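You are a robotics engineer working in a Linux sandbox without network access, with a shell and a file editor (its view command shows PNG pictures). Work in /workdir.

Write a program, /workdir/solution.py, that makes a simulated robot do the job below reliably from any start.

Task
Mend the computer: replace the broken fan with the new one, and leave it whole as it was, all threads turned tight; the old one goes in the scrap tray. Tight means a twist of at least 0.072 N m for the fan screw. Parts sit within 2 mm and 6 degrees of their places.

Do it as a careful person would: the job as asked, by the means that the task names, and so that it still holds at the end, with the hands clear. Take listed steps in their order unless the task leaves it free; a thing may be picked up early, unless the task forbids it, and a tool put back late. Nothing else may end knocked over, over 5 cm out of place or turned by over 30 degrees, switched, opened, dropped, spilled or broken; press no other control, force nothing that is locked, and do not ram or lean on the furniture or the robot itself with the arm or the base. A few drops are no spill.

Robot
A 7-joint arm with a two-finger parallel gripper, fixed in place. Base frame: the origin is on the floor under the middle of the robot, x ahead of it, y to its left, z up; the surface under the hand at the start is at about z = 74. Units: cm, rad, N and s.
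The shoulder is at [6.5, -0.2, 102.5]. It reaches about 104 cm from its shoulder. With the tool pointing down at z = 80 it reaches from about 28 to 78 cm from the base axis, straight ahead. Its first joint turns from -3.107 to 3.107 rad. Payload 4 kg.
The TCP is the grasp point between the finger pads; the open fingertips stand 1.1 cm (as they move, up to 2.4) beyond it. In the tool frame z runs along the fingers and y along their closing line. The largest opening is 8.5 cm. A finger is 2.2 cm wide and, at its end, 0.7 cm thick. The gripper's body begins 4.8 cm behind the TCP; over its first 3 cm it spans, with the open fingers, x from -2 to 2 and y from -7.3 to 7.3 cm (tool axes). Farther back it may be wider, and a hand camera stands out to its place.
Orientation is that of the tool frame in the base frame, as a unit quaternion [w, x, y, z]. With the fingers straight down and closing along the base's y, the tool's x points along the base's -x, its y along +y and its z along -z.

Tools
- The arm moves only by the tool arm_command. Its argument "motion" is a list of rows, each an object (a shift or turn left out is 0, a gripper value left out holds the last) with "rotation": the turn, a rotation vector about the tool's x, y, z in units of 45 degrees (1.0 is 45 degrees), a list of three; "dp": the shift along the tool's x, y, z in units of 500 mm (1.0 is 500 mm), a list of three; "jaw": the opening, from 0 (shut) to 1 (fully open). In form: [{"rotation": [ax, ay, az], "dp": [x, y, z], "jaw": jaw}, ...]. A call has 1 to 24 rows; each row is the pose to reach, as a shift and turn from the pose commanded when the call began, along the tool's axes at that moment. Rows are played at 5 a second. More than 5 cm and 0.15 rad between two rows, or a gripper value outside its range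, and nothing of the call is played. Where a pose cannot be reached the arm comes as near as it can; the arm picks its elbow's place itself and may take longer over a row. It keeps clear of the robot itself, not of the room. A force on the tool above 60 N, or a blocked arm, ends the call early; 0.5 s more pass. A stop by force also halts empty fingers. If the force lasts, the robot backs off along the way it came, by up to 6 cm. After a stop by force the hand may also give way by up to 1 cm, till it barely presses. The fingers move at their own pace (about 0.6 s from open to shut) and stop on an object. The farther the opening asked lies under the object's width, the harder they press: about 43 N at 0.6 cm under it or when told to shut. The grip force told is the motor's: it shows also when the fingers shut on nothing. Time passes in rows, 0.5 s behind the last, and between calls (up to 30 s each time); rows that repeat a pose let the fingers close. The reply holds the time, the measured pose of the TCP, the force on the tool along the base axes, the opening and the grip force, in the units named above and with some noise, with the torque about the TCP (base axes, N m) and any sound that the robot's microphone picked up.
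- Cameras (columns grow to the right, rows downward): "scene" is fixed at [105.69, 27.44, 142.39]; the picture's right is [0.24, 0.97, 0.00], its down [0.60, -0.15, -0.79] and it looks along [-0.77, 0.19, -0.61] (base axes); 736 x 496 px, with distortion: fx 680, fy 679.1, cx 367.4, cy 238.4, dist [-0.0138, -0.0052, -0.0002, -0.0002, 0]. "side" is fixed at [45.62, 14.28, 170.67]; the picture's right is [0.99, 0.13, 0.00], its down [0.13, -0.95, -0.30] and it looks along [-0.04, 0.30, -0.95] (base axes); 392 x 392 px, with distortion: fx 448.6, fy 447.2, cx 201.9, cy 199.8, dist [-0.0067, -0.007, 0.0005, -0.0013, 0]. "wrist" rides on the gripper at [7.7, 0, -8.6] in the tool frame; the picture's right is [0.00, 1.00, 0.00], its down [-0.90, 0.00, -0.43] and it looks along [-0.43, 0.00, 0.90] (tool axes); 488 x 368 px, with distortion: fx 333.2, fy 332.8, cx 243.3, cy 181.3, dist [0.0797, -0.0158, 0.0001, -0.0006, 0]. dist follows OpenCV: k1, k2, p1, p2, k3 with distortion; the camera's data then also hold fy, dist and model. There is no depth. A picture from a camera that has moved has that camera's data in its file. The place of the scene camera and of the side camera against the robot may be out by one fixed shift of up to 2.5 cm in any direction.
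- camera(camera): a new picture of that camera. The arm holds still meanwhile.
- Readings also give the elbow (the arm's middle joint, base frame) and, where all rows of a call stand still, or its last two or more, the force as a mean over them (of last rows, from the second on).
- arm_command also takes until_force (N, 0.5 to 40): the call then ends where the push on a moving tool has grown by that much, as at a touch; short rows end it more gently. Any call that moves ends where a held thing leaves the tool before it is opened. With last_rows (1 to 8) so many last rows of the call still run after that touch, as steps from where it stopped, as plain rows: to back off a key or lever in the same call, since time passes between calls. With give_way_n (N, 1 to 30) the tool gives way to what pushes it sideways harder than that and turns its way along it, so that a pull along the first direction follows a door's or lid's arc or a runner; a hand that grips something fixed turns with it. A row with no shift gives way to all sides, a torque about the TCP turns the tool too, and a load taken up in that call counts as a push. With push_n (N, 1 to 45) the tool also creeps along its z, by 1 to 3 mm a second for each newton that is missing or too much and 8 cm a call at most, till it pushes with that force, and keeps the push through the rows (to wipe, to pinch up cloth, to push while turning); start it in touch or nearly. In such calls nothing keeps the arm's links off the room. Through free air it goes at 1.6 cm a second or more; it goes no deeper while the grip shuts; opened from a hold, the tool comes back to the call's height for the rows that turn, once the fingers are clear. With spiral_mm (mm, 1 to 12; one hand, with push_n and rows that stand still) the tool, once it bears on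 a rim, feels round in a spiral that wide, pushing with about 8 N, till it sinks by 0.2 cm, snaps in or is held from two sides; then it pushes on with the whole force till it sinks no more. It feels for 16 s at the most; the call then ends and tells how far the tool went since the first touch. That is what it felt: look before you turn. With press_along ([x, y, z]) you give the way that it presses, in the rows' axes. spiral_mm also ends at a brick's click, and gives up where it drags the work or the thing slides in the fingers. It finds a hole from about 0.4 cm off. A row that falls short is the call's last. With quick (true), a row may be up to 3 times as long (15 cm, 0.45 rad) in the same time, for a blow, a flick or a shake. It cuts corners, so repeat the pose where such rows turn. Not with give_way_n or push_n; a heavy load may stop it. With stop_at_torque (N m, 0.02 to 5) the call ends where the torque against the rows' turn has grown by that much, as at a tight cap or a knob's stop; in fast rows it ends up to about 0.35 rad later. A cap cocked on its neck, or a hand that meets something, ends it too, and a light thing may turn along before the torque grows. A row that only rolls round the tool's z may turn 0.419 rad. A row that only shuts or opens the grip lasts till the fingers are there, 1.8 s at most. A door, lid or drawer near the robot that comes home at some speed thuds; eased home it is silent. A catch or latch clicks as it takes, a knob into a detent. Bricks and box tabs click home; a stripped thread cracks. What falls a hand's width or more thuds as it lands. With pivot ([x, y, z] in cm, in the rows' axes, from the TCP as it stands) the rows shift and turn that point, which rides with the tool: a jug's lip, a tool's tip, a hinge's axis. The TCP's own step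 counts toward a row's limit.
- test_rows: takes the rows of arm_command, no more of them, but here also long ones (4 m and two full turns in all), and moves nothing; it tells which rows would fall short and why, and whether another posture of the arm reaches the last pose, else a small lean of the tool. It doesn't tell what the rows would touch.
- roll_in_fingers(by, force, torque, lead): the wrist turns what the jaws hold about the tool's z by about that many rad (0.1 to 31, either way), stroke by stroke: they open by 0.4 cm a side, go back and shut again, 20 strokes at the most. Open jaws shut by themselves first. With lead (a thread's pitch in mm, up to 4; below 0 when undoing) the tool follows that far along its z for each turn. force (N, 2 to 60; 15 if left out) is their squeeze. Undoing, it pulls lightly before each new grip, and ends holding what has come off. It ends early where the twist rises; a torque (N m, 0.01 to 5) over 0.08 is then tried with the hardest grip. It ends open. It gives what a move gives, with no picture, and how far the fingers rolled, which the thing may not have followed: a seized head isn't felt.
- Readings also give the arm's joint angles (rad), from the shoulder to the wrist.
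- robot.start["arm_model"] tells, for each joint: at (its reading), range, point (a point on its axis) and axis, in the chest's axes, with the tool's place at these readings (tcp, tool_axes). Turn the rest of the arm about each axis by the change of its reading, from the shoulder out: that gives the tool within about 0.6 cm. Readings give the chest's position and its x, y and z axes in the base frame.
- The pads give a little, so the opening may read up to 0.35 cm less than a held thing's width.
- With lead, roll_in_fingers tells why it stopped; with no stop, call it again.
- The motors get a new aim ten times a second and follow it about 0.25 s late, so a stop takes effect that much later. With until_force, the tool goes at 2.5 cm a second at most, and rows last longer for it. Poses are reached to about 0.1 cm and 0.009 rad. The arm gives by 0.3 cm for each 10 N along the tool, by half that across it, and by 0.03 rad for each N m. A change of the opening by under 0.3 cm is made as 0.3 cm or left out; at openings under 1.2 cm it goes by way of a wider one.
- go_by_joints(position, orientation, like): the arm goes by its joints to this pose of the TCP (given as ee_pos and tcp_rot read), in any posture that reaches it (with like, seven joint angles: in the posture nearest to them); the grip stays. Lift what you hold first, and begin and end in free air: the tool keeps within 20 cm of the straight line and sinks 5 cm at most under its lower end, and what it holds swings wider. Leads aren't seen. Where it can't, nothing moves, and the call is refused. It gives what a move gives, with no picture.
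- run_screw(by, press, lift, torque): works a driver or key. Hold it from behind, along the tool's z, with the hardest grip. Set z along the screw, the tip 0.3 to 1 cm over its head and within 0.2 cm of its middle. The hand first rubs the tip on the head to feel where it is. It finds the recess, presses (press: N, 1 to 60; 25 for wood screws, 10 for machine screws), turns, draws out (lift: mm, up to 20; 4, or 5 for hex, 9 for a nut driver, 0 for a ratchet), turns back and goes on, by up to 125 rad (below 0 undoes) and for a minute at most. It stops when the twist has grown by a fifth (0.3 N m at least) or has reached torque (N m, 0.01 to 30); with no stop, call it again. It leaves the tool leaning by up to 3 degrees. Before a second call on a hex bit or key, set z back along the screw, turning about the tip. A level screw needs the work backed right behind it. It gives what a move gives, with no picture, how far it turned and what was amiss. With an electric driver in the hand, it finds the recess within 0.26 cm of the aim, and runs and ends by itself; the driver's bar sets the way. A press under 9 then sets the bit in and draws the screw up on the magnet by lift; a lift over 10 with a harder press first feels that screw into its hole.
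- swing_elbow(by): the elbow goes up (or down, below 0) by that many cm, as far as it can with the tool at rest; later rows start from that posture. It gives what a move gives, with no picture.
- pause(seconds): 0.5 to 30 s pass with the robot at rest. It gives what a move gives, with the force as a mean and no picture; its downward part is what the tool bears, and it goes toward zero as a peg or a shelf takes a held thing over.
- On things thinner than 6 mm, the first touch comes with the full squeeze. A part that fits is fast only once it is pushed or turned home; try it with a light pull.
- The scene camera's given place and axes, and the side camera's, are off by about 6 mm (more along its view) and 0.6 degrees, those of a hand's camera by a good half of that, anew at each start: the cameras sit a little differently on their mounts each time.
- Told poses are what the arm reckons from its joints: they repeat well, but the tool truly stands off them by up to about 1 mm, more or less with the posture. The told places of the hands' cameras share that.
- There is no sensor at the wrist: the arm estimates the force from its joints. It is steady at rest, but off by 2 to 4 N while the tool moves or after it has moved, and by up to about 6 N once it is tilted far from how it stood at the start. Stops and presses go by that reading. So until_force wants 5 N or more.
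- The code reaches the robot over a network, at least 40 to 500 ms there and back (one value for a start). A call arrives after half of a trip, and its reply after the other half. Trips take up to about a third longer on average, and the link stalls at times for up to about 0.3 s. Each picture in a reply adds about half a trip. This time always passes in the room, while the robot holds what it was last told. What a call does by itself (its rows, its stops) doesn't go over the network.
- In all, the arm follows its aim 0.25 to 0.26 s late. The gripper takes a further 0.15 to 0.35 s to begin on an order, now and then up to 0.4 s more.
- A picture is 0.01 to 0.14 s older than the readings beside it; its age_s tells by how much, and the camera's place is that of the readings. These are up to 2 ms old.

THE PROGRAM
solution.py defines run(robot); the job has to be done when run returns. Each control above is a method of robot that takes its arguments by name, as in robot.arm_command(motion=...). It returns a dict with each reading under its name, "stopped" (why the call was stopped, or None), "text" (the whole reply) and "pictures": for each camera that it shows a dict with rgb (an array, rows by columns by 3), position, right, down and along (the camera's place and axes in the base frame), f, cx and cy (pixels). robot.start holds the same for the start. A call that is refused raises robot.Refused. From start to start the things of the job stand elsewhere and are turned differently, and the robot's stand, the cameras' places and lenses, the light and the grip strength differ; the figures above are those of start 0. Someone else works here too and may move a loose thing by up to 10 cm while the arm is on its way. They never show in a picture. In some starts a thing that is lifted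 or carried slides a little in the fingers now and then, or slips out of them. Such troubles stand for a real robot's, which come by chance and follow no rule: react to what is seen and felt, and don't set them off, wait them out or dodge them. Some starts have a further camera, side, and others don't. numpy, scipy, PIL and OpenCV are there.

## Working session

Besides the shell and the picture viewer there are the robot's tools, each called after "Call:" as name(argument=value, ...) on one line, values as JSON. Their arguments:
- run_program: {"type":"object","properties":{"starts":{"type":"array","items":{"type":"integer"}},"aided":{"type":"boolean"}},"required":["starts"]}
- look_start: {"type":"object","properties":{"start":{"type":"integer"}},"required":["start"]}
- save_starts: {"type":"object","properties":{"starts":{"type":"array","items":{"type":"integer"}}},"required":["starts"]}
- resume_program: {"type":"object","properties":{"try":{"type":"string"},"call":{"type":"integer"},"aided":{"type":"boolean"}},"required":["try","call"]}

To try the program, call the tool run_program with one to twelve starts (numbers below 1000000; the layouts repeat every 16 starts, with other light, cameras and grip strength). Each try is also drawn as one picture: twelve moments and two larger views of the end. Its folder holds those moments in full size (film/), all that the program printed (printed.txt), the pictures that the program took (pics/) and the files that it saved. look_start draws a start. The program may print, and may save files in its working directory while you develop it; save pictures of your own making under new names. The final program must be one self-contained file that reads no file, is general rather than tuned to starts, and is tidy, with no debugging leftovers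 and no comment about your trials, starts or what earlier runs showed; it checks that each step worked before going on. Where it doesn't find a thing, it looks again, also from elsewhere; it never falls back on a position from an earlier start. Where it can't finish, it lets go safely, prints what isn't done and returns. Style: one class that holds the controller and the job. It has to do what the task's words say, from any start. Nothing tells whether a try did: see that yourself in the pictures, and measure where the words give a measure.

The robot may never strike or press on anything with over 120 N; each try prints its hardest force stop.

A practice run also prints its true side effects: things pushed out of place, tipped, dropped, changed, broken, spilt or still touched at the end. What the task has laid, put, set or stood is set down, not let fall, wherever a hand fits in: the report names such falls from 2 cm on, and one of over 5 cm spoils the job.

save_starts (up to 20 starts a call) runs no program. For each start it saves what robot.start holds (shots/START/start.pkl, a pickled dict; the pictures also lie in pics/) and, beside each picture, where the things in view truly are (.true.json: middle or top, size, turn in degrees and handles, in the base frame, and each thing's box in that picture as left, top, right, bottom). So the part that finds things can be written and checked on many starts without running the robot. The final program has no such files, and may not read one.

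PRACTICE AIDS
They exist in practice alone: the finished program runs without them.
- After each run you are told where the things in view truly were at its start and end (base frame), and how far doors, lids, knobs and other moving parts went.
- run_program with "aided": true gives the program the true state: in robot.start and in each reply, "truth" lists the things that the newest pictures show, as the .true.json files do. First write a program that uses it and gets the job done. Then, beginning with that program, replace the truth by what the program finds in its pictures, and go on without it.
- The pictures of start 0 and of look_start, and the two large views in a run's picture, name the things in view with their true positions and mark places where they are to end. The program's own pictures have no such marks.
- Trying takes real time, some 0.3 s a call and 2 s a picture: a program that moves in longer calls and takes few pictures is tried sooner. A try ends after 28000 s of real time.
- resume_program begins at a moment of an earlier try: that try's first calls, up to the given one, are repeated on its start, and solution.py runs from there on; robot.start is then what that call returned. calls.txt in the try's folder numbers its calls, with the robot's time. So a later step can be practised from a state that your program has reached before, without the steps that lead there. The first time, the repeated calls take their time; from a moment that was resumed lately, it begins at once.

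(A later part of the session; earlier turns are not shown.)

```bash
cd /workdir && cat dev/build.sh && cat src/vision.py && cat dev/harness.py
```

```text
#!/bin/bash
# build.sh [extra files...] ; 'final' builds without the harness
cd /workdir
if [ "$1" = final ]; then cat src/vision.py src/job.py > solution.py; else cat src/vision.py src/job.py dev/harness.py "$@" > solution.py; fi
python -m py_compile solution.py && wc -l solution.py
"""Replace the computer's broken fan with the new one.

The fingers undo both screws. The old fan goes into the scrap tray with the guard and the loose
screws still on it, the new fan goes onto the pins, and the guard brings the screws back to be
turned tight. Things are found by laying their known edges over the pictures. Units: cm, rad, N.
"""
from itertools import product

import cv2
import numpy as np
from scipy.optimize import least_squares
from scipy.spatial.transform import Rotation

QUARTER = np.pi / 2
inverse = np.linalg.inv
length = np.linalg.norm


# ---------------------------------------------------------------- poses

def frame(place=(0, 0, 0), turn=(0, 0, 0)):
    """A 4 x 4 pose from a place and a rotation vector."""
    pose = np.eye(4)
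    pose[:3, :3] = Rotation.from_rotvec(turn).as_matrix()
    pose[:3, 3] = place
    return pose


def level(x=0.0, y=0.0, z=0.0, yaw=0.0):
    return frame((x, y, z), (0, 0, yaw))


def raised(pose, by):
    return level(z=by) @ pose


def at_height(pose, z):
    return raised(pose, z - pose[2, 3])


def apply(pose, points):
    return points @ pose[:3, :3].T + pose[:3, 3]


def turn_of(pose):
    return Rotation.from_matrix(pose[:3, :3]).as_rotvec()


def yaw_of(pose):
    return float(np.arctan2(-pose[0, 1], pose[1, 1]))


def tilt_of(pose):
    return float(np.arccos(min(1.0, abs(pose[2, 2]))))


def apart(first, second):
    return float(length(first[:2, 3] - second[:2, 3]))


def wrapped(angle, period=2 * np.pi):
    return (angle + period / 2) % period - period / 2


def facing_like(pose, other, period=QUARTER):
    """The pose of a symmetric thing, turned by whole periods to lie nearest to another pose."""
    return pose @ level(yaw=period * round(yaw_of(inverse(pose) @ other) / period))


# ---------------------------------------------------------------- shapes
# A shape is a table of edge samples round the middle of a thing's top: x, y, z, the edge's
# normal nx, ny, whether the picture darkens along that normal (-1), brightens (1) or may do
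# either (0), and whether the edge is a foot, which shows only from the side that it faces.

def circle(radius, z=0.0, at=(0, 0), brighter=0, count=None):
    angle = np.linspace(0, 2 * np.pi, count or int(12 + 18 * radius), endpoint=False) + 0.1
    normal = np.c_[np.cos(angle), np.sin(angle)]
    return np.c_[at + radius * normal, np.full(len(angle), z), normal, np.tile([brighter, 0], (len(angle), 1))]


def fourfold(side):
    turns = [level(yaw=k * QUARTER)[:2, :2].T for k in range(4)]
    return np.vstack([np.c_[side[:, :2] @ turn, side[:, 2], side[:, 3:5] @ turn, side[:, 5:]] for turn in turns])


def square(half, z=0.0, foot=False, corner=0.2, count=22):
    return fourfold(np.array([[half, y, z, 1, 0, 0, foot] for y in np.linspace(corner - half, half - corner, count)]))


def lifted(shape, by):
    return shape + [0, 0, by, 0, 0, 0, 0]


def block(x, y, z):
    """All points of a grid."""
    return np.array(np.meshgrid(x, y, z), float).reshape(3, -1).T


WIDTH, HOLE = 6.0, 2.45
FAN_HEIGHT, GUARD_HEIGHT, CASE_HEIGHT, PIN_HEIGHT = 1.5, 0.8, 4.4, 2.1
STACK_HEIGHT = FAN_HEIGHT + GUARD_HEIGHT
TRAY_HEIGHT, TRAY_FLOOR = 2.2, 0.4
SHANK, HEAD_WIDTH, PITCH, THREAD_DEPTH = 2.7, 0.9, 0.08, 0.35

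HOLES = fourfold(circle(0.285, at=(HOLE, HOLE), count=10))
RINGS = [circle(radius + 0.077 * side, -0.04, brighter=-side) for radius in (0.6, 1.1, 1.6, 2.1) for side in (-1, 1)]
CROSS = fourfold(np.array([[x, 0.077 * side, -0.12, 0, side, -1, 0]
                           for x in (0.35, 0.85, 1.35, 1.85, 2.3, 2.45, 2.6) for side in (-1, 1)]))
GUARD = np.vstack([square(3.0), square(3.0, -GUARD_HEIGHT, foot=True), circle(2.7), HOLES, CROSS] + RINGS)
FAN = np.vstack([square(3.0), square(3.0, -FAN_HEIGHT, foot=True), circle(2.76), circle(1.21, -0.03), HOLES])
STACK = np.vstack([GUARD, square(3.0, -STACK_HEIGHT, foot=True)])
LID = square(6.5, count=50)
COMPUTER = np.vstack([LID, lifted(STACK, STACK_HEIGHT)])
TRAY = square(5.67, -0.13, corner=1.2, count=30)
CORNERS = block([-3, 3], [-3, 3], [0])
HEIGHTS = {'computer': CASE_HEIGHT, 'tray': TRAY_HEIGHT, 'stack': STACK_HEIGHT, 'guard': GUARD_HEIGHT,
           'old fan': FAN_HEIGHT, 'new fan': FAN_HEIGHT}
FLAT, FREE = (0, 1, 5), (0, 1, 2, 3, 4, 5)


# ---------------------------------------------------------------- pictures

def make_view(picture, mount=np.eye(4)):
    """A picture with compressed tones, its camera's corrected pose and a mask of what is in plain sight."""
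    pose = frame(picture['position'])
    pose[:3, :3] = np.c_[picture['right'], picture['down'], picture['along']]
    tone = np.sqrt(picture['rgb'].astype(np.float32) / 255 + 0.01)
    plain = np.zeros(tone.shape[:2], np.uint8)
    plain[3:-3, 3:-3] = 1
    return dict(picture, tone=cv2.GaussianBlur(tone, (0, 0), 0.6), pose=pose @ mount, plain=plain)


def without(view, bodies):
    """The view less what these convex bodies hide."""
    plain = view['plain'].copy()
    for corners in bodies:
        outline = cv2.convexHull(np.rint(np.clip(project(view, corners), -2000, 2000)).astype(np.int32))
        cv2.fillConvexPoly(plain, outline, 0)
        cv2.polylines(plain, [outline], True, 0, 7)
    return dict(view, plain=plain)


def project(view, points):
    local = apply(inverse(view['pose']), points)
    x, y = np.moveaxis(local[..., :2] / np.maximum(local[..., 2:], 1e-3), -1, 0)
    k1, k2, p1, p2, k3 = view.get('dist', np.zeros(5))
    r2 = np.minimum(x * x + y * y, 2.0)
    radial = 1 + r2 * (k1 + r2 * (k2 + r2 * k3))
    u = x * radial + 2 * p1 * x * y + p2 * (r2 + 2 * x * x)
    v = y * radial + 2 * p2 * x * y + p1 * (r2 + 2 * y * y)
    return np.stack([view['f'] * u + view['cx'], view.get('fy', view['f']) * v + view['cy']], -1)


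def sample(image, pixels):
    pixels = np.clip(pixels, -10, 5000).astype(np.float32)
    return cv2.remap(image, pixels[..., 0], pixels[..., 1], cv2.INTER_LINEAR, borderMode=cv2.BORDER_REPLICATE)


def facing(view, shape, pose):
    """The samples of a shape that face the camera."""
    sight = apply(inverse(pose), view['pose'][:3, 3]) - shape[:, :3]
    return shape[(shape[:, 6] == 0) | (np.sum(sight[:, :2] * shape[:, 3:5], 1) > 0.1 * length(sight, axis=1))]


def find_edges(view, shape, pose, window):
    """For each sample in sight the nearest clear edge: its point, pixel, normal in the picture and weight."""
    shape = facing(view, shape, pose)
    flat = np.zeros(len(shape))
    at = project(view, apply(pose, shape[:, :3]))
    out = project(view, apply(pose, shape[:, :3] + 0.02 * np.c_[shape[:, 3:5], flat])) - at
    along = project(view, apply(pose, shape[:, :3] + 0.02 * np.c_[-shape[:, 4], shape[:, 3], flat])) - at
    along /= length(along, axis=1, keepdims=True) + 1e-9
    normal = along[:, ::-1] * [1, -1]
    normal *= np.sign(np.sum(normal * out, 1))[:, None]
    steps = np.arange(-window - 1, window + 1.01, 0.5)
    line = at[:, None] + steps[:, None] * normal[:, None]
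    profile = sum(sample(view['tone'], line + k * along[:, None]) for k in (-1, 0, 1)) / 3
    slope = profile[:, 2:] - profile[:, :-2]
    strength = np.where(shape[:, 5:6] == 0, np.sqrt(np.mean(slope ** 2, 2)), shape[:, 5:6] * slope.mean(2))
    before, middle, after, steps = strength[:, :-2], strength[:, 1:-1], strength[:, 2:], steps[2:-2]
    clear = ((middle > before) & (middle >= after) & (middle > 0)) * middle / (np.abs(middle) + 0.02)
    best = np.arange(len(shape)), np.argmax(clear * np.exp(-0.5 * (steps / window) ** 2), 1)
    bend = np.minimum(before[best] - 2 * middle[best] + after[best], -1e-6)
    offset = steps[best[1]] + 0.25 * np.clip((before[best] - after[best]) / bend, -1, 1)
    seen = sample(view['plain'], at[None])[0] > 0
    return shape[seen, :3], (at + offset[:, None] * normal)[seen], normal[seen], clear[best][seen]


def misses(view, pose, edges):
    points, pixels, normal, weight = edges
    return weight * np.sum((project(view, apply(pose, points)) - pixels) * normal, 1)


def nudged(pose, free, values):
    """The pose changed in some of x, y, z and the turns about them."""
    change = np.zeros(6)
    change[list(free)] = values
    moved = frame(change[:3] + pose[:3, 3], change[3:])
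    moved[:3, :3] = moved[:3, :3] @ pose[:3, :3]
    return moved


def fit(view, shape, pose, free=FLAT, windows=(5, 3, 2, 1.5)):
    """The pose, near the given one, at which the shape lies on the picture's edges."""
    for window in windows:
        edges = find_edges(view, shape, pose, window)
        if np.sum(edges[3] > 0) < 20:
            break
        found = least_squares(lambda values: misses(view, nudged(pose, free, values), edges), np.zeros(len(free)),
                              loss='cauchy', f_scale=window / 6, x_scale='jac', max_nfev=12)
        pose = nudged(pose, free, found.x)
    return pose


def support(view, shape, pose):
    """The share of the shape's samples in sight that lie on a clear edge."""
    if not len(facing(view, shape, pose)):
        return 0.0
    points, pixels, _, weight = find_edges(view, shape, pose, 2)
    near = length(project(view, apply(pose, points)) - pixels, axis=1) < 0.8
    return float(np.sum(near & (weight > 0.3)) / max(len(points), 0.4 * len(facing(view, shape, pose))))


def edge_field(view, plane, reach, grain):
    """Edge directions on a plane, as doubled angles whose length saturates with contrast."""
    steps = np.arange(-2 * reach, 2 * reach + 1) * grain / 2
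    x, y = np.meshgrid(steps, steps)
    pixels = project(view, apply(plane, np.stack([x, y, 0 * x], -1)))
    top = cv2.GaussianBlur(sample(view['tone'], pixels), (0, 0), 1.0)
    slope = cv2.Sobel(top, -1, 1, 0) / 8 + 1j * cv2.Sobel(top, -1, 0, 1) / 8
    field = sample(view['plain'], pixels) * np.sum(slope ** 2, 2) / (np.sum(np.abs(slope) ** 2, 2) + 3e-4)
    return [cv2.GaussianBlur(part.astype(np.float32), (0, 0), 1.0)[::2, ::2] for part in (field.real, field.imag)]


def sweep(view, shape, plane, reach, grain, count=3, period=QUARTER):
    """The likeliest poses of a shape on a plane, within reach of the plane's origin, as (score, pose)."""
    shape = shape[shape[:, 6] == 0]
    half = int(length(shape[:, :2], axis=1).max() / grain) + 2
    heights = np.round(shape[:, 2] * 2)
    layers = [shape[heights == height] for height in np.unique(heights)]
    fields = [edge_field(view, plane @ level(z=layer[:, 2].mean()), int(reach / grain) + half, grain)
              for layer in layers]
    yaws = np.linspace(0, period, int(period * half / 1.6) + 1, endpoint=False)
    scores = np.zeros((len(yaws),) + (2 * int(reach / grain) + 1,) * 2, np.float32)
    for score, yaw in zip(scores, yaws):
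        for layer, field in zip(layers, fields):
            spot = (layer[:, 0] + 1j * layer[:, 1]) * np.exp(1j * yaw) / grain
            kernel = np.zeros((2 * half + 1,) * 2, np.complex64)
            np.add.at(kernel, (np.rint(spot.imag).astype(int) + half, np.rint(spot.real).astype(int) + half),
                      ((layer[:, 3] + 1j * layer[:, 4]) * np.exp(1j * yaw)) ** 2 / len(shape))
            for image, part in zip(field, (kernel.real, kernel.imag)):
                score += cv2.matchTemplate(image, np.ascontiguousarray(part), cv2.TM_CCORR)
    best, which = scores.max(0), scores.argmax(0)
    found = []
    for _ in range(count):
        row, column = np.unravel_index(np.argmax(best), best.shape)
        x, y = (np.array([column, row]) - len(best) // 2) * grain
        found.append((float(best[row, column]), plane @ level(x, y, 0, yaws[which[row, column]])))
        cv2.circle(best, (int(column), int(row)), int(1.5 / grain), -1.0, -1)
    return found


def colour(view, pose, points):
    """The mean red, green and blue at those of these points that are in sight."""
    pixels = project(view, apply(pose, points[:, :3]))[None]
    seen = sample(view['plain'], pixels)[0] > 0
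    return np.mean(sample(view['rgb'], pixels)[0][seen], 0) + 1.0 if seen.any() else np.ones(3)


def coloured_like(name, view, pose):
    if name == 'tray':
        red, green, blue = colour(view, pose, square(5.4, corner=1.2))
        return red > 1.35 * max(green, blue)
    if name.endswith('fan'):
        red, _, blue = colour(view, pose, circle(0.7))
        return (blue > 1.3 * red) == (name == 'new fan')
    return True


def shine(view, guard):
    """How bright a guard is round the two holes on its diagonal; screws there make it brighter."""
    rims = [circle(radius, at=(side * HOLE, side * HOLE)) for radius in (0.38, 0.46) for side in (-1, 1)]
    return colour(view, guard, np.vstack(rims)).sum()


def calibrate(pictures, shape, poses, height):
    """The correction of the wrist camera's mount that makes pictures of one level shape agree."""
    views = [make_view(picture) for picture in pictures]
    edges = [find_edges(view, shape, pose, 1.5) for view, pose in zip(views, poses)]

    def errors(values):
        mount, pose = frame(values[:3], values[3:6]), level(values[6], values[7], height, values[8])
        found = [misses(dict(view, pose=view['pose'] @ mount), pose, seen) for view, seen in zip(views, edges)]
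        return np.concatenate(found + [[1e4 * values[3:6] @ views[0]['pose'][2, :3]]])

    values = np.r_[np.zeros(6), np.mean([pose[:2, 3] for pose in poses], 0), yaw_of(poses[0])]
    values = least_squares(errors, values, x_scale='jac').x
    values = least_squares(errors, values, x_scale='jac', loss='cauchy', f_scale=0.3).x
    return frame(values[:3], values[3:6]), level(values[6], values[7], height, values[8])


# ======== development harness ========
import time as _time, traceback as _tb
def _ps(p): return None if p is None else '(%.2f %.2f %.2f y%.1f t%.1f)' % (*p[:3, 3], np.degrees(yaw_of(p)), np.degrees(tilt_of(p)))
def _fmt(v):
    if isinstance(v, np.ndarray) and v.shape == (4, 4): return _ps(v)
    if isinstance(v, dict): return 'view'
    if isinstance(v, list): return '[%d:%s]' % (len(v), _fmt(v[0]) if v else '')
    if isinstance(v, tuple): return 'n%d' % len(v)
    if isinstance(v, (float, np.floating)): return '%.3f' % v
    return str(v)
_log = open('log.txt', 'w')
def _say(*a): print(*a, file=_log, flush=True)
_depth = [0]
def _wrap(name):
    f = getattr(FanSwap, name, None)
    if f is None: return
    def g(self, *a, **k):
        head = '%s(%s)' % (name, ', '.join([_fmt(x) for x in a] + ['%s=%s' % (n, _fmt(x)) for n, x in k.items()]))
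        if name in _OPEN: _say('%6.1f ' % self.reading['time'] + '  ' * _depth[0] + head + ' {')
        _depth[0] += 1
        try: r = f(self, *a, **k)
        finally: _depth[0] -= 1
        rd = self.reading
        extra = ''
        if name in ('move', 'touch', 'travel', 'roll', 'grip'):
            e = self.tool()[:3, 3] - self.aim[:3, 3]
            extra = ' p%s e%s F%s gap%.2f/%.0f %s %s' % (rd['ee_pos'], np.round(e, 2), rd['contact_force'], rd['finger_gap'], rd['finger_force'], (rd['stopped'] or '')[:50], [l for l in rd['text'].split('\n') if 'heard' in l or 'out of reach' in l] or '')
        if name == 'spot' and r is not None: extra = ' sup %.2f' % support(a[1], self.shapes[a[0]], r)
        _say('%6.1f ' % rd['time'] + '  ' * _depth[0] + ('} ' + name if name in _OPEN else head) + ' -> ' + _fmt(r) + extra)
        return r
    setattr(FanSwap, name, g)
_OPEN = 'survey find search turn_screws feel_head strokes take put bring lift rests_on slide_computer tidy_up stand_clear'.split()
for _n in _OPEN + 'move travel roll grip spot grasp_of recognise'.split(): _wrap(_n)
_pic = FanSwap.picture
def _picture(self, camera='wrist'):
    rep = self.robot.camera(camera=camera)
    _say('       ' + '  ' * _depth[0] + 'PIC', camera, ' '.join('%s%s y%s t%s;' % (t['name'].split()[-1][:5] if 'fan' != t['name'].split()[-1] else t['name'][:3], t['centre'], t['yaw'], t['tilt']) for t in rep.get('truth', []) if 'centre' in t and t['name'] in ('fan screw', 'finger guard', 'new fan', 'broken fan', 'mini computer')))
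    return rep['pictures'][camera]
FanSwap.picture = _picture
_run = run
def run(robot):
    try: _run(robot)
    except Exception as e:
        _say(_tb.format_exc()); print('FAILED', repr(e))
```

```bash
cd /workdir && sed -n 1,330p src/job.py
```

```text
# ---------------------------------------------------------------- the hand

DOWN = frame(turn=(0, np.pi, 0))
FIRST_JOINT = np.array([6.0, 0.0])
FULL_GAP, PART_GAP, SCREW_GAP = 8.5, 7.4, 1.7
HOVER, OVERLOOK = 13.0, 30.0
UPRIGHT_REACH = 71.0
USUAL_TWIST = -1.9
CAMERA_BODY = block([5, 7.5, 10], [-4.5, -1.5, 1.5, 4.5], [-7.2])


def tips(gap):
    """How far the fingertips stand beyond the TCP at this opening."""
    return np.sqrt(5.715 ** 2 - (gap / 2 - 0.55) ** 2) - 3.28


def hand_bodies(gap):
    """Points on the fingers and their links, in the tool frame."""
    bodies = []
    for side in (-1, 1):
        across = side * (gap / 2 + np.array([0, 0.35, 0.7]))
        bodies.append(block(np.linspace(-1.1, 1.1, 5), across, np.linspace(tips(gap), -2, 4)))
        bodies.append(np.vstack([block([-1.3, 1.3], side * (gap / 2 + np.array([0, 1.4])), [-1.5]),
                                 block([-2, 2], [side * gap / 2, side * 7.3], [-4.8])]))
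    return bodies


def bearing(pose):
    return float(np.arctan2(*(pose[:2, 3] - FIRST_JOINT)[::-1]))


def stretch(pose):
    return float(length(pose[:2, 3] - FIRST_JOINT))


def within(pose, near, far):
    """The pose, shifted along its bearing into this range of distances from the first joint."""
    return level(*(pose[:2, 3] - FIRST_JOINT) * (np.clip(stretch(pose), near, far) / stretch(pose) - 1)) @ pose


def twist_of(tool):
    """The last joint's angle at this pose of the tool, with the elbow up."""
    return wrapped(np.pi + yaw_of(tool) - bearing(tool))


def upright(pose, z, twist):
    """The tool pointing down over a pose, with its last joint at this angle."""
    return level(*pose[:2, 3], z, twist + bearing(pose) - np.pi) @ DOWN


def path(start, goal, step):
    """Poses along a straight line, turning the way that the last joint allows."""
    spin = twist_of(goal) + bearing(goal) - twist_of(start) - bearing(start)
    lean = turn_of(level(yaw=-spin) @ goal @ inverse(start))
    shift = goal[:3, 3] - start[:3, 3]
    count = int(max(length(shift) / step, (abs(spin) + length(lean)) / 0.12)) + 1
    poses = []
    for share in np.arange(1, count + 1) / count:
        poses.append(level(yaw=spin * share) @ frame(turn=lean * share) @ start)
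        poses[-1][:3, 3] = start[:3, 3] + shift * share
    return poses


class FanSwap:
    """Drives the robot through the job. A step that cannot be done raises RuntimeError."""

    def __init__(self, robot):
        self.robot = robot
        self.reading = robot.start
        self.aim = self.tool()
        self.view = None
        self.mount = np.eye(4)
        self.table = 74.0
        self.camera_shifts = {camera: np.zeros(2) for camera in sorted(robot.start['pictures']) if camera != 'wrist'}
        self.shapes = {'computer': COMPUTER, 'tray': TRAY, 'stack': STACK, 'guard': GUARD,
                       'old fan': FAN, 'new fan': FAN}
        self.places = {}
        self.home = None
        self.seated_heads = {}
        self.failed_poses = []
        self.held = None
        self.in_hand = None

    # ------------------------------------------------------------ moving

    def tool(self):
        w, x, y, z = self.reading['tcp_rot']
        return frame(self.reading['ee_pos'], Rotation.from_quat([x, y, z, w]).as_rotvec())

    def gap(self):
        return self.reading['finger_gap']

    def note(self, reply, aim):
        """Takes in a reply. True if the call ran to its end and lost nothing."""
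        self.reading = reply
        whole = not reply['stopped'] and 'out of reach' not in reply['text']
        self.aim = aim if whole else self.tool()
        if self.held and (abs(self.gap() - WIDTH) > 0.4 or 'left the tool' in reply['text']):
            print(f'The {self.held} slipped out of the fingers.')
            self.release()
            return False
        return whole

    def play(self, poses, gap=None, **options):
        rows = []
        for pose in poses:
            step = inverse(self.aim) @ pose
            rows.append({'dp': (step[:3, 3] / 50).tolist(), 'rotation': (turn_of(step) / (np.pi / 4)).tolist()})
        if gap is not None:
            rows[0]['jaw'] = gap / FULL_GAP
        return self.note(self.robot.arm_command(motion=rows, **options), poses[-1])

    def move(self, *goals, step=2.0, gap=None, **options):
        """Straight lines through the goals. True if the last one was reached."""
        poses = [pose for start, goal in zip((self.aim,) + goals, goals) for pose in path(start, goal, step)]
        return all(self.play(poses[first:first + 24], gap, **options) for first in range(0, len(poses), 24))

    def grip(self, gap):
        self.play([self.aim] * 2, gap)

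    def release(self):
        self.places[self.held] = self.tool() @ self.in_hand
        self.held = None
        self.grip(PART_GAP)

    def roll(self, angle, gap):
        """Sets the opening, then turns the tool about its own axis."""
        rows = [{'rotation': [0, 0, angle * share / (np.pi / 4)], 'jaw': gap / FULL_GAP}
                for share in np.r_[0, np.linspace(0, 1, 9)]]
        return self.note(self.robot.arm_command(motion=rows), self.aim @ level(yaw=angle))

    def touch(self, depth):
        """Goes down slowly by that much at most. True if it met something."""
        goal = raised(self.aim, -depth)
        self.move(goal, step=0.12, until_force=6)
        return self.tool()[2, 3] > goal[2, 3] + 0.2

    def rise(self):
        """Backs the hand off along its axis and up into free air."""
        if self.aim[2, 3] < self.table + HOVER - 0.5:
            back = self.aim @ level(z=-2.5)
            self.move(back, at_height(back, self.table + HOVER), step=1.2)

    def travel(self, goal):
        """Goes to a pose in free air by the joints, which also puts the elbow up. True if it got there."""
        self.rise()
        x, y, z, w = Rotation.from_matrix(goal[:3, :3]).as_quat().tolist()
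        like = [bearing(goal), 0.8, 0.0, 1.3, 0.0, 1.1, twist_of(goal)]
        try:
            reply = self.robot.go_by_joints(position=goal[:3, 3].tolist(), orientation=[w, x, y, z], like=like)
        except self.robot.Refused:
            return False
        return self.note(reply, goal)

    def hover(self, pose, twist):
        """Takes the hand over a thing, square to it, with its last joint near this angle."""
        flat = level(*pose[:2, 3], self.table + HOVER, yaw_of(pose))
        wanted = upright(pose, 0, np.clip(twist, USUAL_TWIST, -USUAL_TWIST)) @ DOWN
        goal = within(facing_like(flat, wanted) @ DOWN, 0, UPRIGHT_REACH)
        if np.abs(goal - self.aim).max() > 0.05:
            self.travel(goal)
        if not self.held and self.gap() < PART_GAP - 0.4:
            self.grip(PART_GAP)

    def overlook(self, pose, twist):
        """Takes the hand high up, to where its camera looks down at a place."""
        goal = upright(pose, self.table + OVERLOOK, twist)
        goal = within(goal @ level(x=8), 30, 58)
        self.travel(upright(goal, goal[2, 3], twist))

    # ------------------------------------------------------------ seeing

    def picture(self, camera='wrist'):
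        return self.robot.camera(camera=camera)['pictures'][camera]

    def look(self):
        self.view = make_view(self.picture(), self.mount)

    def past_hand(self):
        """The last view, less what the fingers and the thing in them hide."""
        bodies = hand_bodies(self.gap())
        if self.held:
            bodies.append(apply(self.in_hand, np.vstack([CORNERS, CORNERS - [0, 0, HEIGHTS[self.held]]])))
        return without(self.view, [apply(self.tool(), body) for body in bodies])

    def spot(self, name, view, planes, reach, free=FLAT):
        """The pose of a thing whose top lies about in one of the planes, near its origin, or None."""
        shape, found = self.shapes[name], []
        for plane in planes:
            grain = length(plane[:3, 3] - view['pose'][:3, 3]) / view['f'] * (1.8 if len(planes) < 20 else 3.2)
            found += sweep(view, shape, plane, reach, grain)
        for _, pose in sorted(found, key=lambda item: -item[0])[:3 + int(np.sqrt(len(planes)))]:
            pose = fit(view, shape, pose, free)
            if support(view, shape, pose) > 0.5 and coloured_like(name, view, pose):
                return facing_like(pose, planes[0])
        return None

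    def rests_of(self, name):
        """The heights at which the top of a thing lies when it stands level."""
        grounds = [0.0] if name in ('computer', 'tray') else [0.0, TRAY_FLOOR, CASE_HEIGHT]
        if name == 'guard':
            grounds += [ground + FAN_HEIGHT for ground in grounds]
        return self.table + HEIGHTS[name] + np.array(grounds)

    def leaning_planes(self, near):
        """The planes facing the camera in which the top of a part may lie that fell near a place."""
        middle = np.r_[near[:2, 3], self.table + CASE_HEIGHT]
        sight = self.view['pose'][:3, 3] - middle
        planes = []
        for tilt in np.arange(0.25, 1.6, 0.25):
            for heading in np.linspace(0, 2 * np.pi, int(24 * np.sin(tilt)) + 1, endpoint=False):
                plane = frame(middle, (tilt * np.cos(heading), tilt * np.sin(heading), 0))
                if plane[:3, 2] @ sight > 0.45 * length(sight):
                    planes += [plane @ level(z=offset) for offset in np.arange(-4.5, 6.1, 1.5)]
        return planes

    def recognise(self, name, near):
        """Takes a picture and seeks a thing in it: as it was, then level elsewhere, then leaning."""
        self.look()
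        view, rests = self.past_hand(), self.rests_of(name)
        free = FLAT if len(rests) == 1 and self.home is not None else FREE
        pose = self.spot(name, view, [near], 4, free)
        if pose is None:
            levels = [level(*near[:2, 3], z) for z in np.arange(rests.min(), rests.max() + 1)]
            pose = self.spot(name, view, levels, 0.7 * (view['pose'][2, 3] - self.table), free)
        if pose is None and len(rests) > 1:
            pose = self.spot(name, view, self.leaning_planes(near), 8, free)
        if pose is None or not self.table < pose[2, 3] < self.table + HOVER - 2:
            return None
        rest = rests[np.argmin(np.abs(rests - pose[2, 3]))]
        if self.home is not None and tilt_of(pose) < 0.05 and abs(pose[2, 3] - rest) < 0.2:
            pose = fit(view, self.shapes[name], level(*pose[:2, 3], rest, yaw_of(pose)), FLAT, (2, 1.5))
        pose = facing_like(pose, near)
        if name in ('stack', 'guard') and shine(view, pose @ level(yaw=QUARTER)) > 1.1 * shine(view, pose):
            pose = pose @ level(yaw=QUARTER)
        return pose

    def guesses(self, name, camera, picture):
        """Where a fixed camera's picture suggests that a thing is, the likeliest place first."""
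        view = make_view(picture)
        view['pose'][:2, 3] += self.camera_shifts[camera]
        eye, along = view['pose'][:3, 3], view['pose'][:3, 2]
        middle = eye + along * (self.table - eye[2]) / along[2]
        found = sweep(view, self.shapes[name], level(*middle[:2], self.rests_of(name)[0]), 50, 0.2, count=6)
        return [pose for _, pose in found if coloured_like(name, view, pose) and 20 < stretch(pose) < 85]

    def search(self, name):
        """Finds a thing that is not where it was thought to be, looking from elsewhere."""
        last = self.places.get(name, self.places.get('computer', self.aim))
        if name in self.places and not self.held:
            for twist in (-USUAL_TWIST, 0.0):
                self.hover(last, twist)
                pose = self.recognise(name, last)
                if pose is not None:
                    return pose
        for twist in (-2.2, 2.2, 0.0):
            for camera in [None, *self.camera_shifts]:
                for place in self.guesses(name, camera, self.picture(camera))[:2] if camera else [last]:
                    self.overlook(place, twist)
                    pose = self.recognise(name, at_height(place, self.rests_of(name)[0]))
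                    if pose is not None:
                        return pose
        raise RuntimeError(f'the {name} was not found')

    def remember(self, name, pose):
        """Keeps a thing's place. A computer that someone has moved belongs where it now stands."""
        if name == 'computer' and self.home is not None and apart(pose, self.places[name]) > 3:
            self.home = pose
        self.places[name] = pose

    def find(self, name):
        """Hovers over a thing and measures its pose."""
        for _ in range(6):
            guess, pose = self.places.get(name), None
            if guess is not None:
                faced = wrapped(np.arctan2(guess[1, 2], guess[0, 2]) - bearing(guess))
                self.hover(guess, faced if tilt_of(guess) > 0.4 else USUAL_TWIST)
                pose = self.recognise(name, guess)
            self.remember(name, self.search(name) if pose is None else pose)
            if pose is not None and apart(pose, guess) < 2.0:
                return pose
        raise RuntimeError(f'the {name} was not seen clearly')

    def survey(self):
        """Finds the computer and its screws, trues the cameras on it and takes in the other things."""
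        scene = self.robot.start['pictures']['scene']
        first = self.guesses('computer', 'scene', scene)[:1]
        for guess in first:
            self.overlook(guess, -2.2)
            seen = self.recognise('computer', guess)
            if seen is not None:
                self.places['computer'] = seen
        computer = self.find('computer')
        shots, poses = [], []
        for twist in (-2.3, -0.8, 0.8, 2.3):
            self.travel(upright(self.aim, self.aim[2, 3], twist))
            shot = self.picture()
            pose = self.spot('computer', make_view(shot), [computer], 3, FREE)
            if pose is not None:
                shots.append(shot)
                poses.append(pose)
        if len(shots) < 3:
            raise RuntimeError('the computer was not seen clearly')
        _, computer = calibrate(shots, COMPUTER, poses, np.mean([pose[2, 3] for pose in poses]))
        above = upright(computer, computer[2, 3] + STACK_HEIGHT + tips(SCREW_GAP) + 1.2, twist_of(self.aim))
        self.move(within(above, 0, UPRIGHT_REACH), gap=SCREW_GAP)
        if not self.touch(2.8):
            raise RuntimeError('the guard was not felt')
        self.table = self.tool()[2, 3] - tips(SCREW_GAP) - STACK_HEIGHT - CASE_HEIGHT
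        self.mount, computer = calibrate(shots, COMPUTER, poses, self.table + CASE_HEIGHT)
        self.home = self.places['computer'] = max(
            computer, computer @ level(yaw=QUARTER),
            key=lambda pose: sum(shine(make_view(shot, self.mount), raised(pose, STACK_HEIGHT)) for shot in shots))
        self.shapes['computer'] = LID
        if first and apart(first[0], self.home) < 6:
            self.camera_shifts['scene'] = self.home[:2, 3] - first[0][:2, 3]
        for name in ('tray', 'new fan'):
            for guess in self.guesses(name, 'scene', scene)[:1]:
                self.places[name] = guess

    # ------------------------------------------------------------ screws

    def screw_place(self, side):
        return self.places['computer'] @ level(side * HOLE, side * HOLE, STACK_HEIGHT)

    def feel_head(self, side, way):
        """Feels how high a screw's head stands over the guard, and leaves the open fingers round it."""
        self.find('computer')
```

```bash
cd /workdir && sed -n 330,700p src/job.py
```

```text
        self.find('computer')
        far = stretch(self.screw_place(side)) - UPRIGHT_REACH
        if far > 0:
            computer = self.places['computer']
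            self.slide_computer(within(computer, 0, stretch(computer) - far - 0.8))
        screw = self.screw_place(side)
        top, twist = screw[2, 3] + tips(0), way * QUARTER
        if not self.travel(upright(screw, top + 2.9, twist)):
            raise RuntimeError('a screw is out of reach')
        self.grip(0)
        felt = self.touch(3.8)
        head = self.tool()[2, 3] - tips(0)
        self.move(upright(screw, self.tool()[2, 3] + 0.4, twist), step=0.3)
        self.grip(SCREW_GAP)
        if not (felt and self.touch(self.aim[2, 3] - top + 0.9)):
            raise RuntimeError('the guard was not felt')
        guard = self.tool()[2, 3] - tips(SCREW_GAP)
        self.move(upright(screw, self.tool()[2, 3] - 0.02, twist))
        return head - guard

    def strokes(self, count, way):
        """Gives a screw half turns, clockwise for way 1. True if the head stayed in the grip."""
        for _ in range(count):
            if not self.roll(way * np.pi, 0) or abs(self.gap() - HEAD_WIDTH) > 0.15:
                self.grip(SCREW_GAP)
                return False
            if not self.roll(-way * np.pi, SCREW_GAP):
                return False
        return True

    def turn_screws(self, way):
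        """Turns both screws until their heads stand free (way -1) or are down (way 1), then some more.

        On a head that is down the fingers slip, at a twist beyond the one asked for."""
        for side in (-1, 1):
            for _ in range(8):
                height = self.feel_head(side, way)
                risen = height - self.seated_heads.setdefault(side, height)
                left = risen if way > 0 else THREAD_DEPTH - risen
                there = left < 0.08
                count = (8 if way > 0 else 4) if there else int(min(left, THREAD_DEPTH) / (PITCH / 2)) + 1
                if self.strokes(count, way) and there:
                    break
            else:
                raise RuntimeError('a screw does not ' + ('go home' if way > 0 else 'come free'))

    # ------------------------------------------------------------ carrying

    def clearance(self, tool, name):
        """How far the open hand at this pose stays from the table and from all but the named part."""
        computer = self.places['computer']
        boxes = [(computer, 6.5, 6.5)]
        boxes += [(computer @ level(side * HOLE, -side * HOLE, PIN_HEIGHT), 0.4, 0.4) for side in (-1, 1)]
        if 'tray' in self.places:
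            boxes += [(self.places['tray'] @ level(yaw=k * QUARTER) @ level(x=5.5), 0.3, 5.8) for k in range(4)]
        if 'new fan' in self.places and name != 'new fan':
            boxes.append((self.places['new fan'], WIDTH / 2, WIDTH / 2))
        points = apply(tool, np.vstack(hand_bodies(PART_GAP) + [CAMERA_BODY]))
        gaps = [points[:, 2].min() - self.table]
        for pose, *half in boxes:
            local = apply(inverse(pose), points)
            gaps.append(np.c_[np.abs(local[:, :2]) - half, local[:, 2]].max(1).min())
        return min(gaps)

    def fitness(self, tool, name):
        """How well a pose suits the hand: clear, nearly upright, not leaning outward, not tried in vain."""
        twist = twist_of(tool)
        outward = stretch(tool @ level(z=-1)) - stretch(tool)
        failures = sum(np.abs(tool - failed).max() < 0.25 for failed in self.failed_poses)
        return (12 * min(self.clearance(tool, name), 0.5) - 0.5 * abs(twist - USUAL_TWIST) - 30 * (abs(twist) > 2.8)
                - 6 * max(0.0, tilt_of(tool) - 0.45) - 2 * outward - 2 * failures)

    def grasp_of(self, name, pose):
        """The best pose of the hand for gripping a part by two opposite sides."""
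        deepest = HEIGHTS[name] - (0.05 if name == 'guard' else 0.2)
        options = []
        for k, lean, aside, less in product(range(4), (0, 0.35, 0.7, 1.05), (0, -1.4, 1.4), (0, 0.35)):
            tip = pose @ level(yaw=k * QUARTER) @ level(aside, 0, 1.1 * np.sin(lean) + less - deepest) @ DOWN
            tool = tip @ frame(turn=(0, lean, 0)) @ level(z=-tips(WIDTH))
            options.append((self.fitness(tool, name) - 3 * lean - abs(aside) - 5 * less, tool))
        return max(options, key=lambda option: option[0])[1]

    def take(self, name):
        """Grips a part where it was last seen. True if it is in the fingers."""
        pose = self.places[name]
        grasp = self.grasp_of(name, pose)
        ready = grasp @ level(z=-3.5)
        over = within(at_height(ready, self.table + HOVER), 0, UPRIGHT_REACH)
        if (np.abs(over - self.aim).max() < 0.3 or self.travel(over)) and self.move(ready, gap=PART_GAP):
            self.look()
            if self.spot(name, self.past_hand(), [pose], 0.3, FREE) is None:
                return False
            if self.move(grasp, step=0.4, until_force=8):
                self.grip(0)
                if abs(self.gap() - WIDTH) < 0.4:
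                    self.held, self.in_hand = name, inverse(self.aim) @ pose
                    return True
                self.grip(PART_GAP)
        self.failed_poses.append(grasp)
        return False

    def see_held(self):
        """Takes a picture and measures the pose of the part in the hand, which may have slid."""
        self.look()
        expected = self.tool() @ self.in_hand
        pose = self.spot(self.held, self.view, [raised(expected, -slid) for slid in (0, 0.5, 1, 1.5)], 1.5, FREE)
        if pose is None:
            pose = self.spot(self.held, self.view, self.leaning_planes(expected), 2, FREE)
        if pose is None:
            raise RuntimeError(f'the {self.held} is not seen in the hand')
        self.in_hand = inverse(self.tool()) @ facing_like(pose, expected)
        return self.tool() @ self.in_hand

    def carry(self, *poses, step=2.0):
        """Takes the part in the hand through these poses. True if it got there."""
        return self.move(*[pose @ inverse(self.in_hand) for pose in poses], step=step)

    def reach_down(self):
        """How far the part in the hand reaches below its own top, screws included."""
        return SHANK if self.held in ('stack', 'guard') else FAN_HEIGHT

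    def lift(self, top):
        """Draws the part in the hand off its seat and levels it at this height. True if it came free."""
        part = self.aim @ self.in_hand
        if self.held == 'stack' and apart(part, self.places['computer']) < 0.3:
            if not self.carry(raised(part, 1.2), step=0.3):
                return False
            self.look()
            lid = self.places['computer']
            seen = self.spot('computer', self.past_hand(), [lid, raised(lid, 0.8)], 1, FREE)
            if seen is not None and seen[2, 3] > lid[2, 3] + 0.3:
                if self.carry(part, step=0.2):
                    self.release()
                self.turn_screws(-1)
                return False
        off = part @ level(z=2.4)
        high = at_height(off, max(top + 4 * np.sin(tilt_of(part)), off[2, 3]))
        return self.carry(off, high, level(*off[:2, 3], top, yaw_of(off)), step=0.8)

    def seat(self, name, base):
        """The pose of a part's top when it sits on a base."""
        floor = TRAY_FLOOR - TRAY_HEIGHT if base == 'tray' else 0.0
        stacked = STACK_HEIGHT if (name, base) == ('guard', 'computer') else HEIGHTS[name]
        return self.places[base] @ level(z=floor + stacked)

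    def put(self, base):
        """Sets the part in the hand down on a base. True if it came to rest in its place."""
        name, unhand = self.held, inverse(self.in_hand)
        top = self.table + CASE_HEIGHT + PIN_HEIGHT + 0.9 + self.reach_down()
        quarters = (0, 2) if base == 'computer' and not name.endswith('fan') else range(4)
        turn = max((level(yaw=k * QUARTER) for k in quarters),
                   key=lambda turn: self.fitness(self.seat(name, base) @ turn @ unhand, name) + 2 * (turn[0, 0] == 1))
        if not self.lift(top) or not self.carry(at_height(self.seat(name, base) @ turn, top)):
            return False
        for attempt in range(10):
            part = self.see_held()
            seen = self.spot(base, self.past_hand(), [self.places[base]], 3 if attempt else 12)
            self.remember(base, facing_like(self.search(base), self.places[base]) if seen is None else seen)
            goal = self.seat(name, base) @ turn
            entry = raised(goal, PIN_HEIGHT + 0.3)
            error = length(apply(at_height(goal, part[2, 3]), CORNERS) - apply(part, CORNERS), axis=1).max()
            if seen is None or error > 1.0:
                going = self.carry(at_height(self.aim @ self.in_hand, top), at_height(goal, top))
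            elif base != 'tray' and (error > 0.12 or part[2, 3] > entry[2, 3] + 0.4):
                going = self.move(entry @ inverse(part) @ self.aim, step=0.8)
            else:
                going = self.move(entry @ inverse(part) @ self.aim, step=0.8)
                if going:
                    self.touch(PIN_HEIGHT + 0.9)
                if self.held and self.see_held()[2, 3] < goal[2, 3] + 0.15:
                    self.release()
                    return True
                going = self.held and self.carry(at_height(self.aim @ self.in_hand, entry[2, 3] + 0.2), step=0.5)
            if not going:
                return False
        raise RuntimeError(f'the {name} does not go into place')

    def rests_on(self, name, base):
        """Looks whether a part sits where it should on a base."""
        part = self.find(name)
        seen = self.spot(base, self.past_hand(), [self.places[base]], 2)
        if seen is None:
            return False
        self.places[base] = seen
        off = inverse(self.seat(name, base)) @ part
        centred = length(off[:2, 3]) < 0.15 and abs(wrapped(yaw_of(off), QUARTER)) < 0.05
        return abs(off[2, 3]) < 0.15 and tilt_of(off) < 0.04 and (centred or base == 'tray')

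    def bring(self, name, base):
        """Takes a part to a base, anew if it slips or does not sit right."""
        for _ in range(8):
            self.find(name)
            if self.take(name) and self.put(base) and self.rests_on(name, base):
                return
            if self.held:
                raise RuntimeError(f'the arm was stopped while carrying the {name}')
        raise RuntimeError(f'the {name} is not on the {base}')

    def slide_computer(self, goal):
        """Slides the computer over the table by its fan, allowing for the give of the arm."""
        for _ in range(3):
            computer = self.find('computer')
            if apart(computer, goal) < 0.12 and abs(wrapped(yaw_of(computer) - yaw_of(goal))) < 0.02:
                return
            self.places['stack'] = raised(computer, STACK_HEIGHT)
            if not self.take('stack'):
                continue
            end = goal @ inverse(computer) @ self.tool()
            for _ in range(6):
                miss, askew = end[:3, 3] - self.tool()[:3, 3], wrapped(yaw_of(end) - yaw_of(self.tool()))
                if self.held and (length(miss[:2]) > 0.06 or abs(askew) > 0.01):
                    self.move(nudged(self.aim, FLAT, [*miss[:2], askew]), step=0.15)
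            self.move(self.tool())
            if self.held:
                self.places['computer'] = self.tool() @ self.in_hand @ level(z=-STACK_HEIGHT)
                self.release()

    # ------------------------------------------------------------ the job

    def scrap_old_fan(self):
        self.find('tray')
        self.places['stack'] = raised(self.places['computer'], STACK_HEIGHT)
        self.bring('stack', 'tray')
        self.places['guard'] = self.places['stack']
        self.places['old fan'] = raised(self.places['stack'], -GUARD_HEIGHT)

    def tidy_up(self):
        """Puts the computer back where it stood, as turning the screws shifts it, and looks the work over."""
        self.slide_computer(self.home)
        self.places['guard'] = self.seat('guard', 'computer')
        if not self.rests_on('guard', 'computer'):
            raise RuntimeError('the guard does not sit right')
        if not self.rests_on('old fan', 'tray'):
            self.bring('old fan', 'tray')

    def stand_clear(self):
        """Sets down whatever the hand holds and backs off."""
        if self.held:
            self.touch(self.aim[2, 3] - self.table)
        if self.held:
            self.release()
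        self.rise()
        self.move(within(raised(self.aim, 8), 0, UPRIGHT_REACH - 6))

    def mend(self):
        steps = [('find the computer', self.survey),
                 ('undo the screws', lambda: self.turn_screws(-1)),
                 ('put the old fan in the tray', self.scrap_old_fan),
                 ('fit the new fan', lambda: self.bring('new fan', 'computer')),
                 ('fit the guard', lambda: self.bring('guard', 'computer')),
                 ('tighten the screws', lambda: self.turn_screws(1)),
                 ('look the work over', self.tidy_up)]
        try:
            while steps:
                steps[0][1]()
                steps.pop(0)
            print('The new fan is fitted, its screws are tight and the old one lies in the tray.')
        except (RuntimeError, self.robot.Refused) as trouble:
            print(f'Stopped: {trouble}. Not done: {", ".join(task for task, _ in steps)}.')
        self.stand_clear()


def run(robot):
    FanSwap(robot).mend()
```

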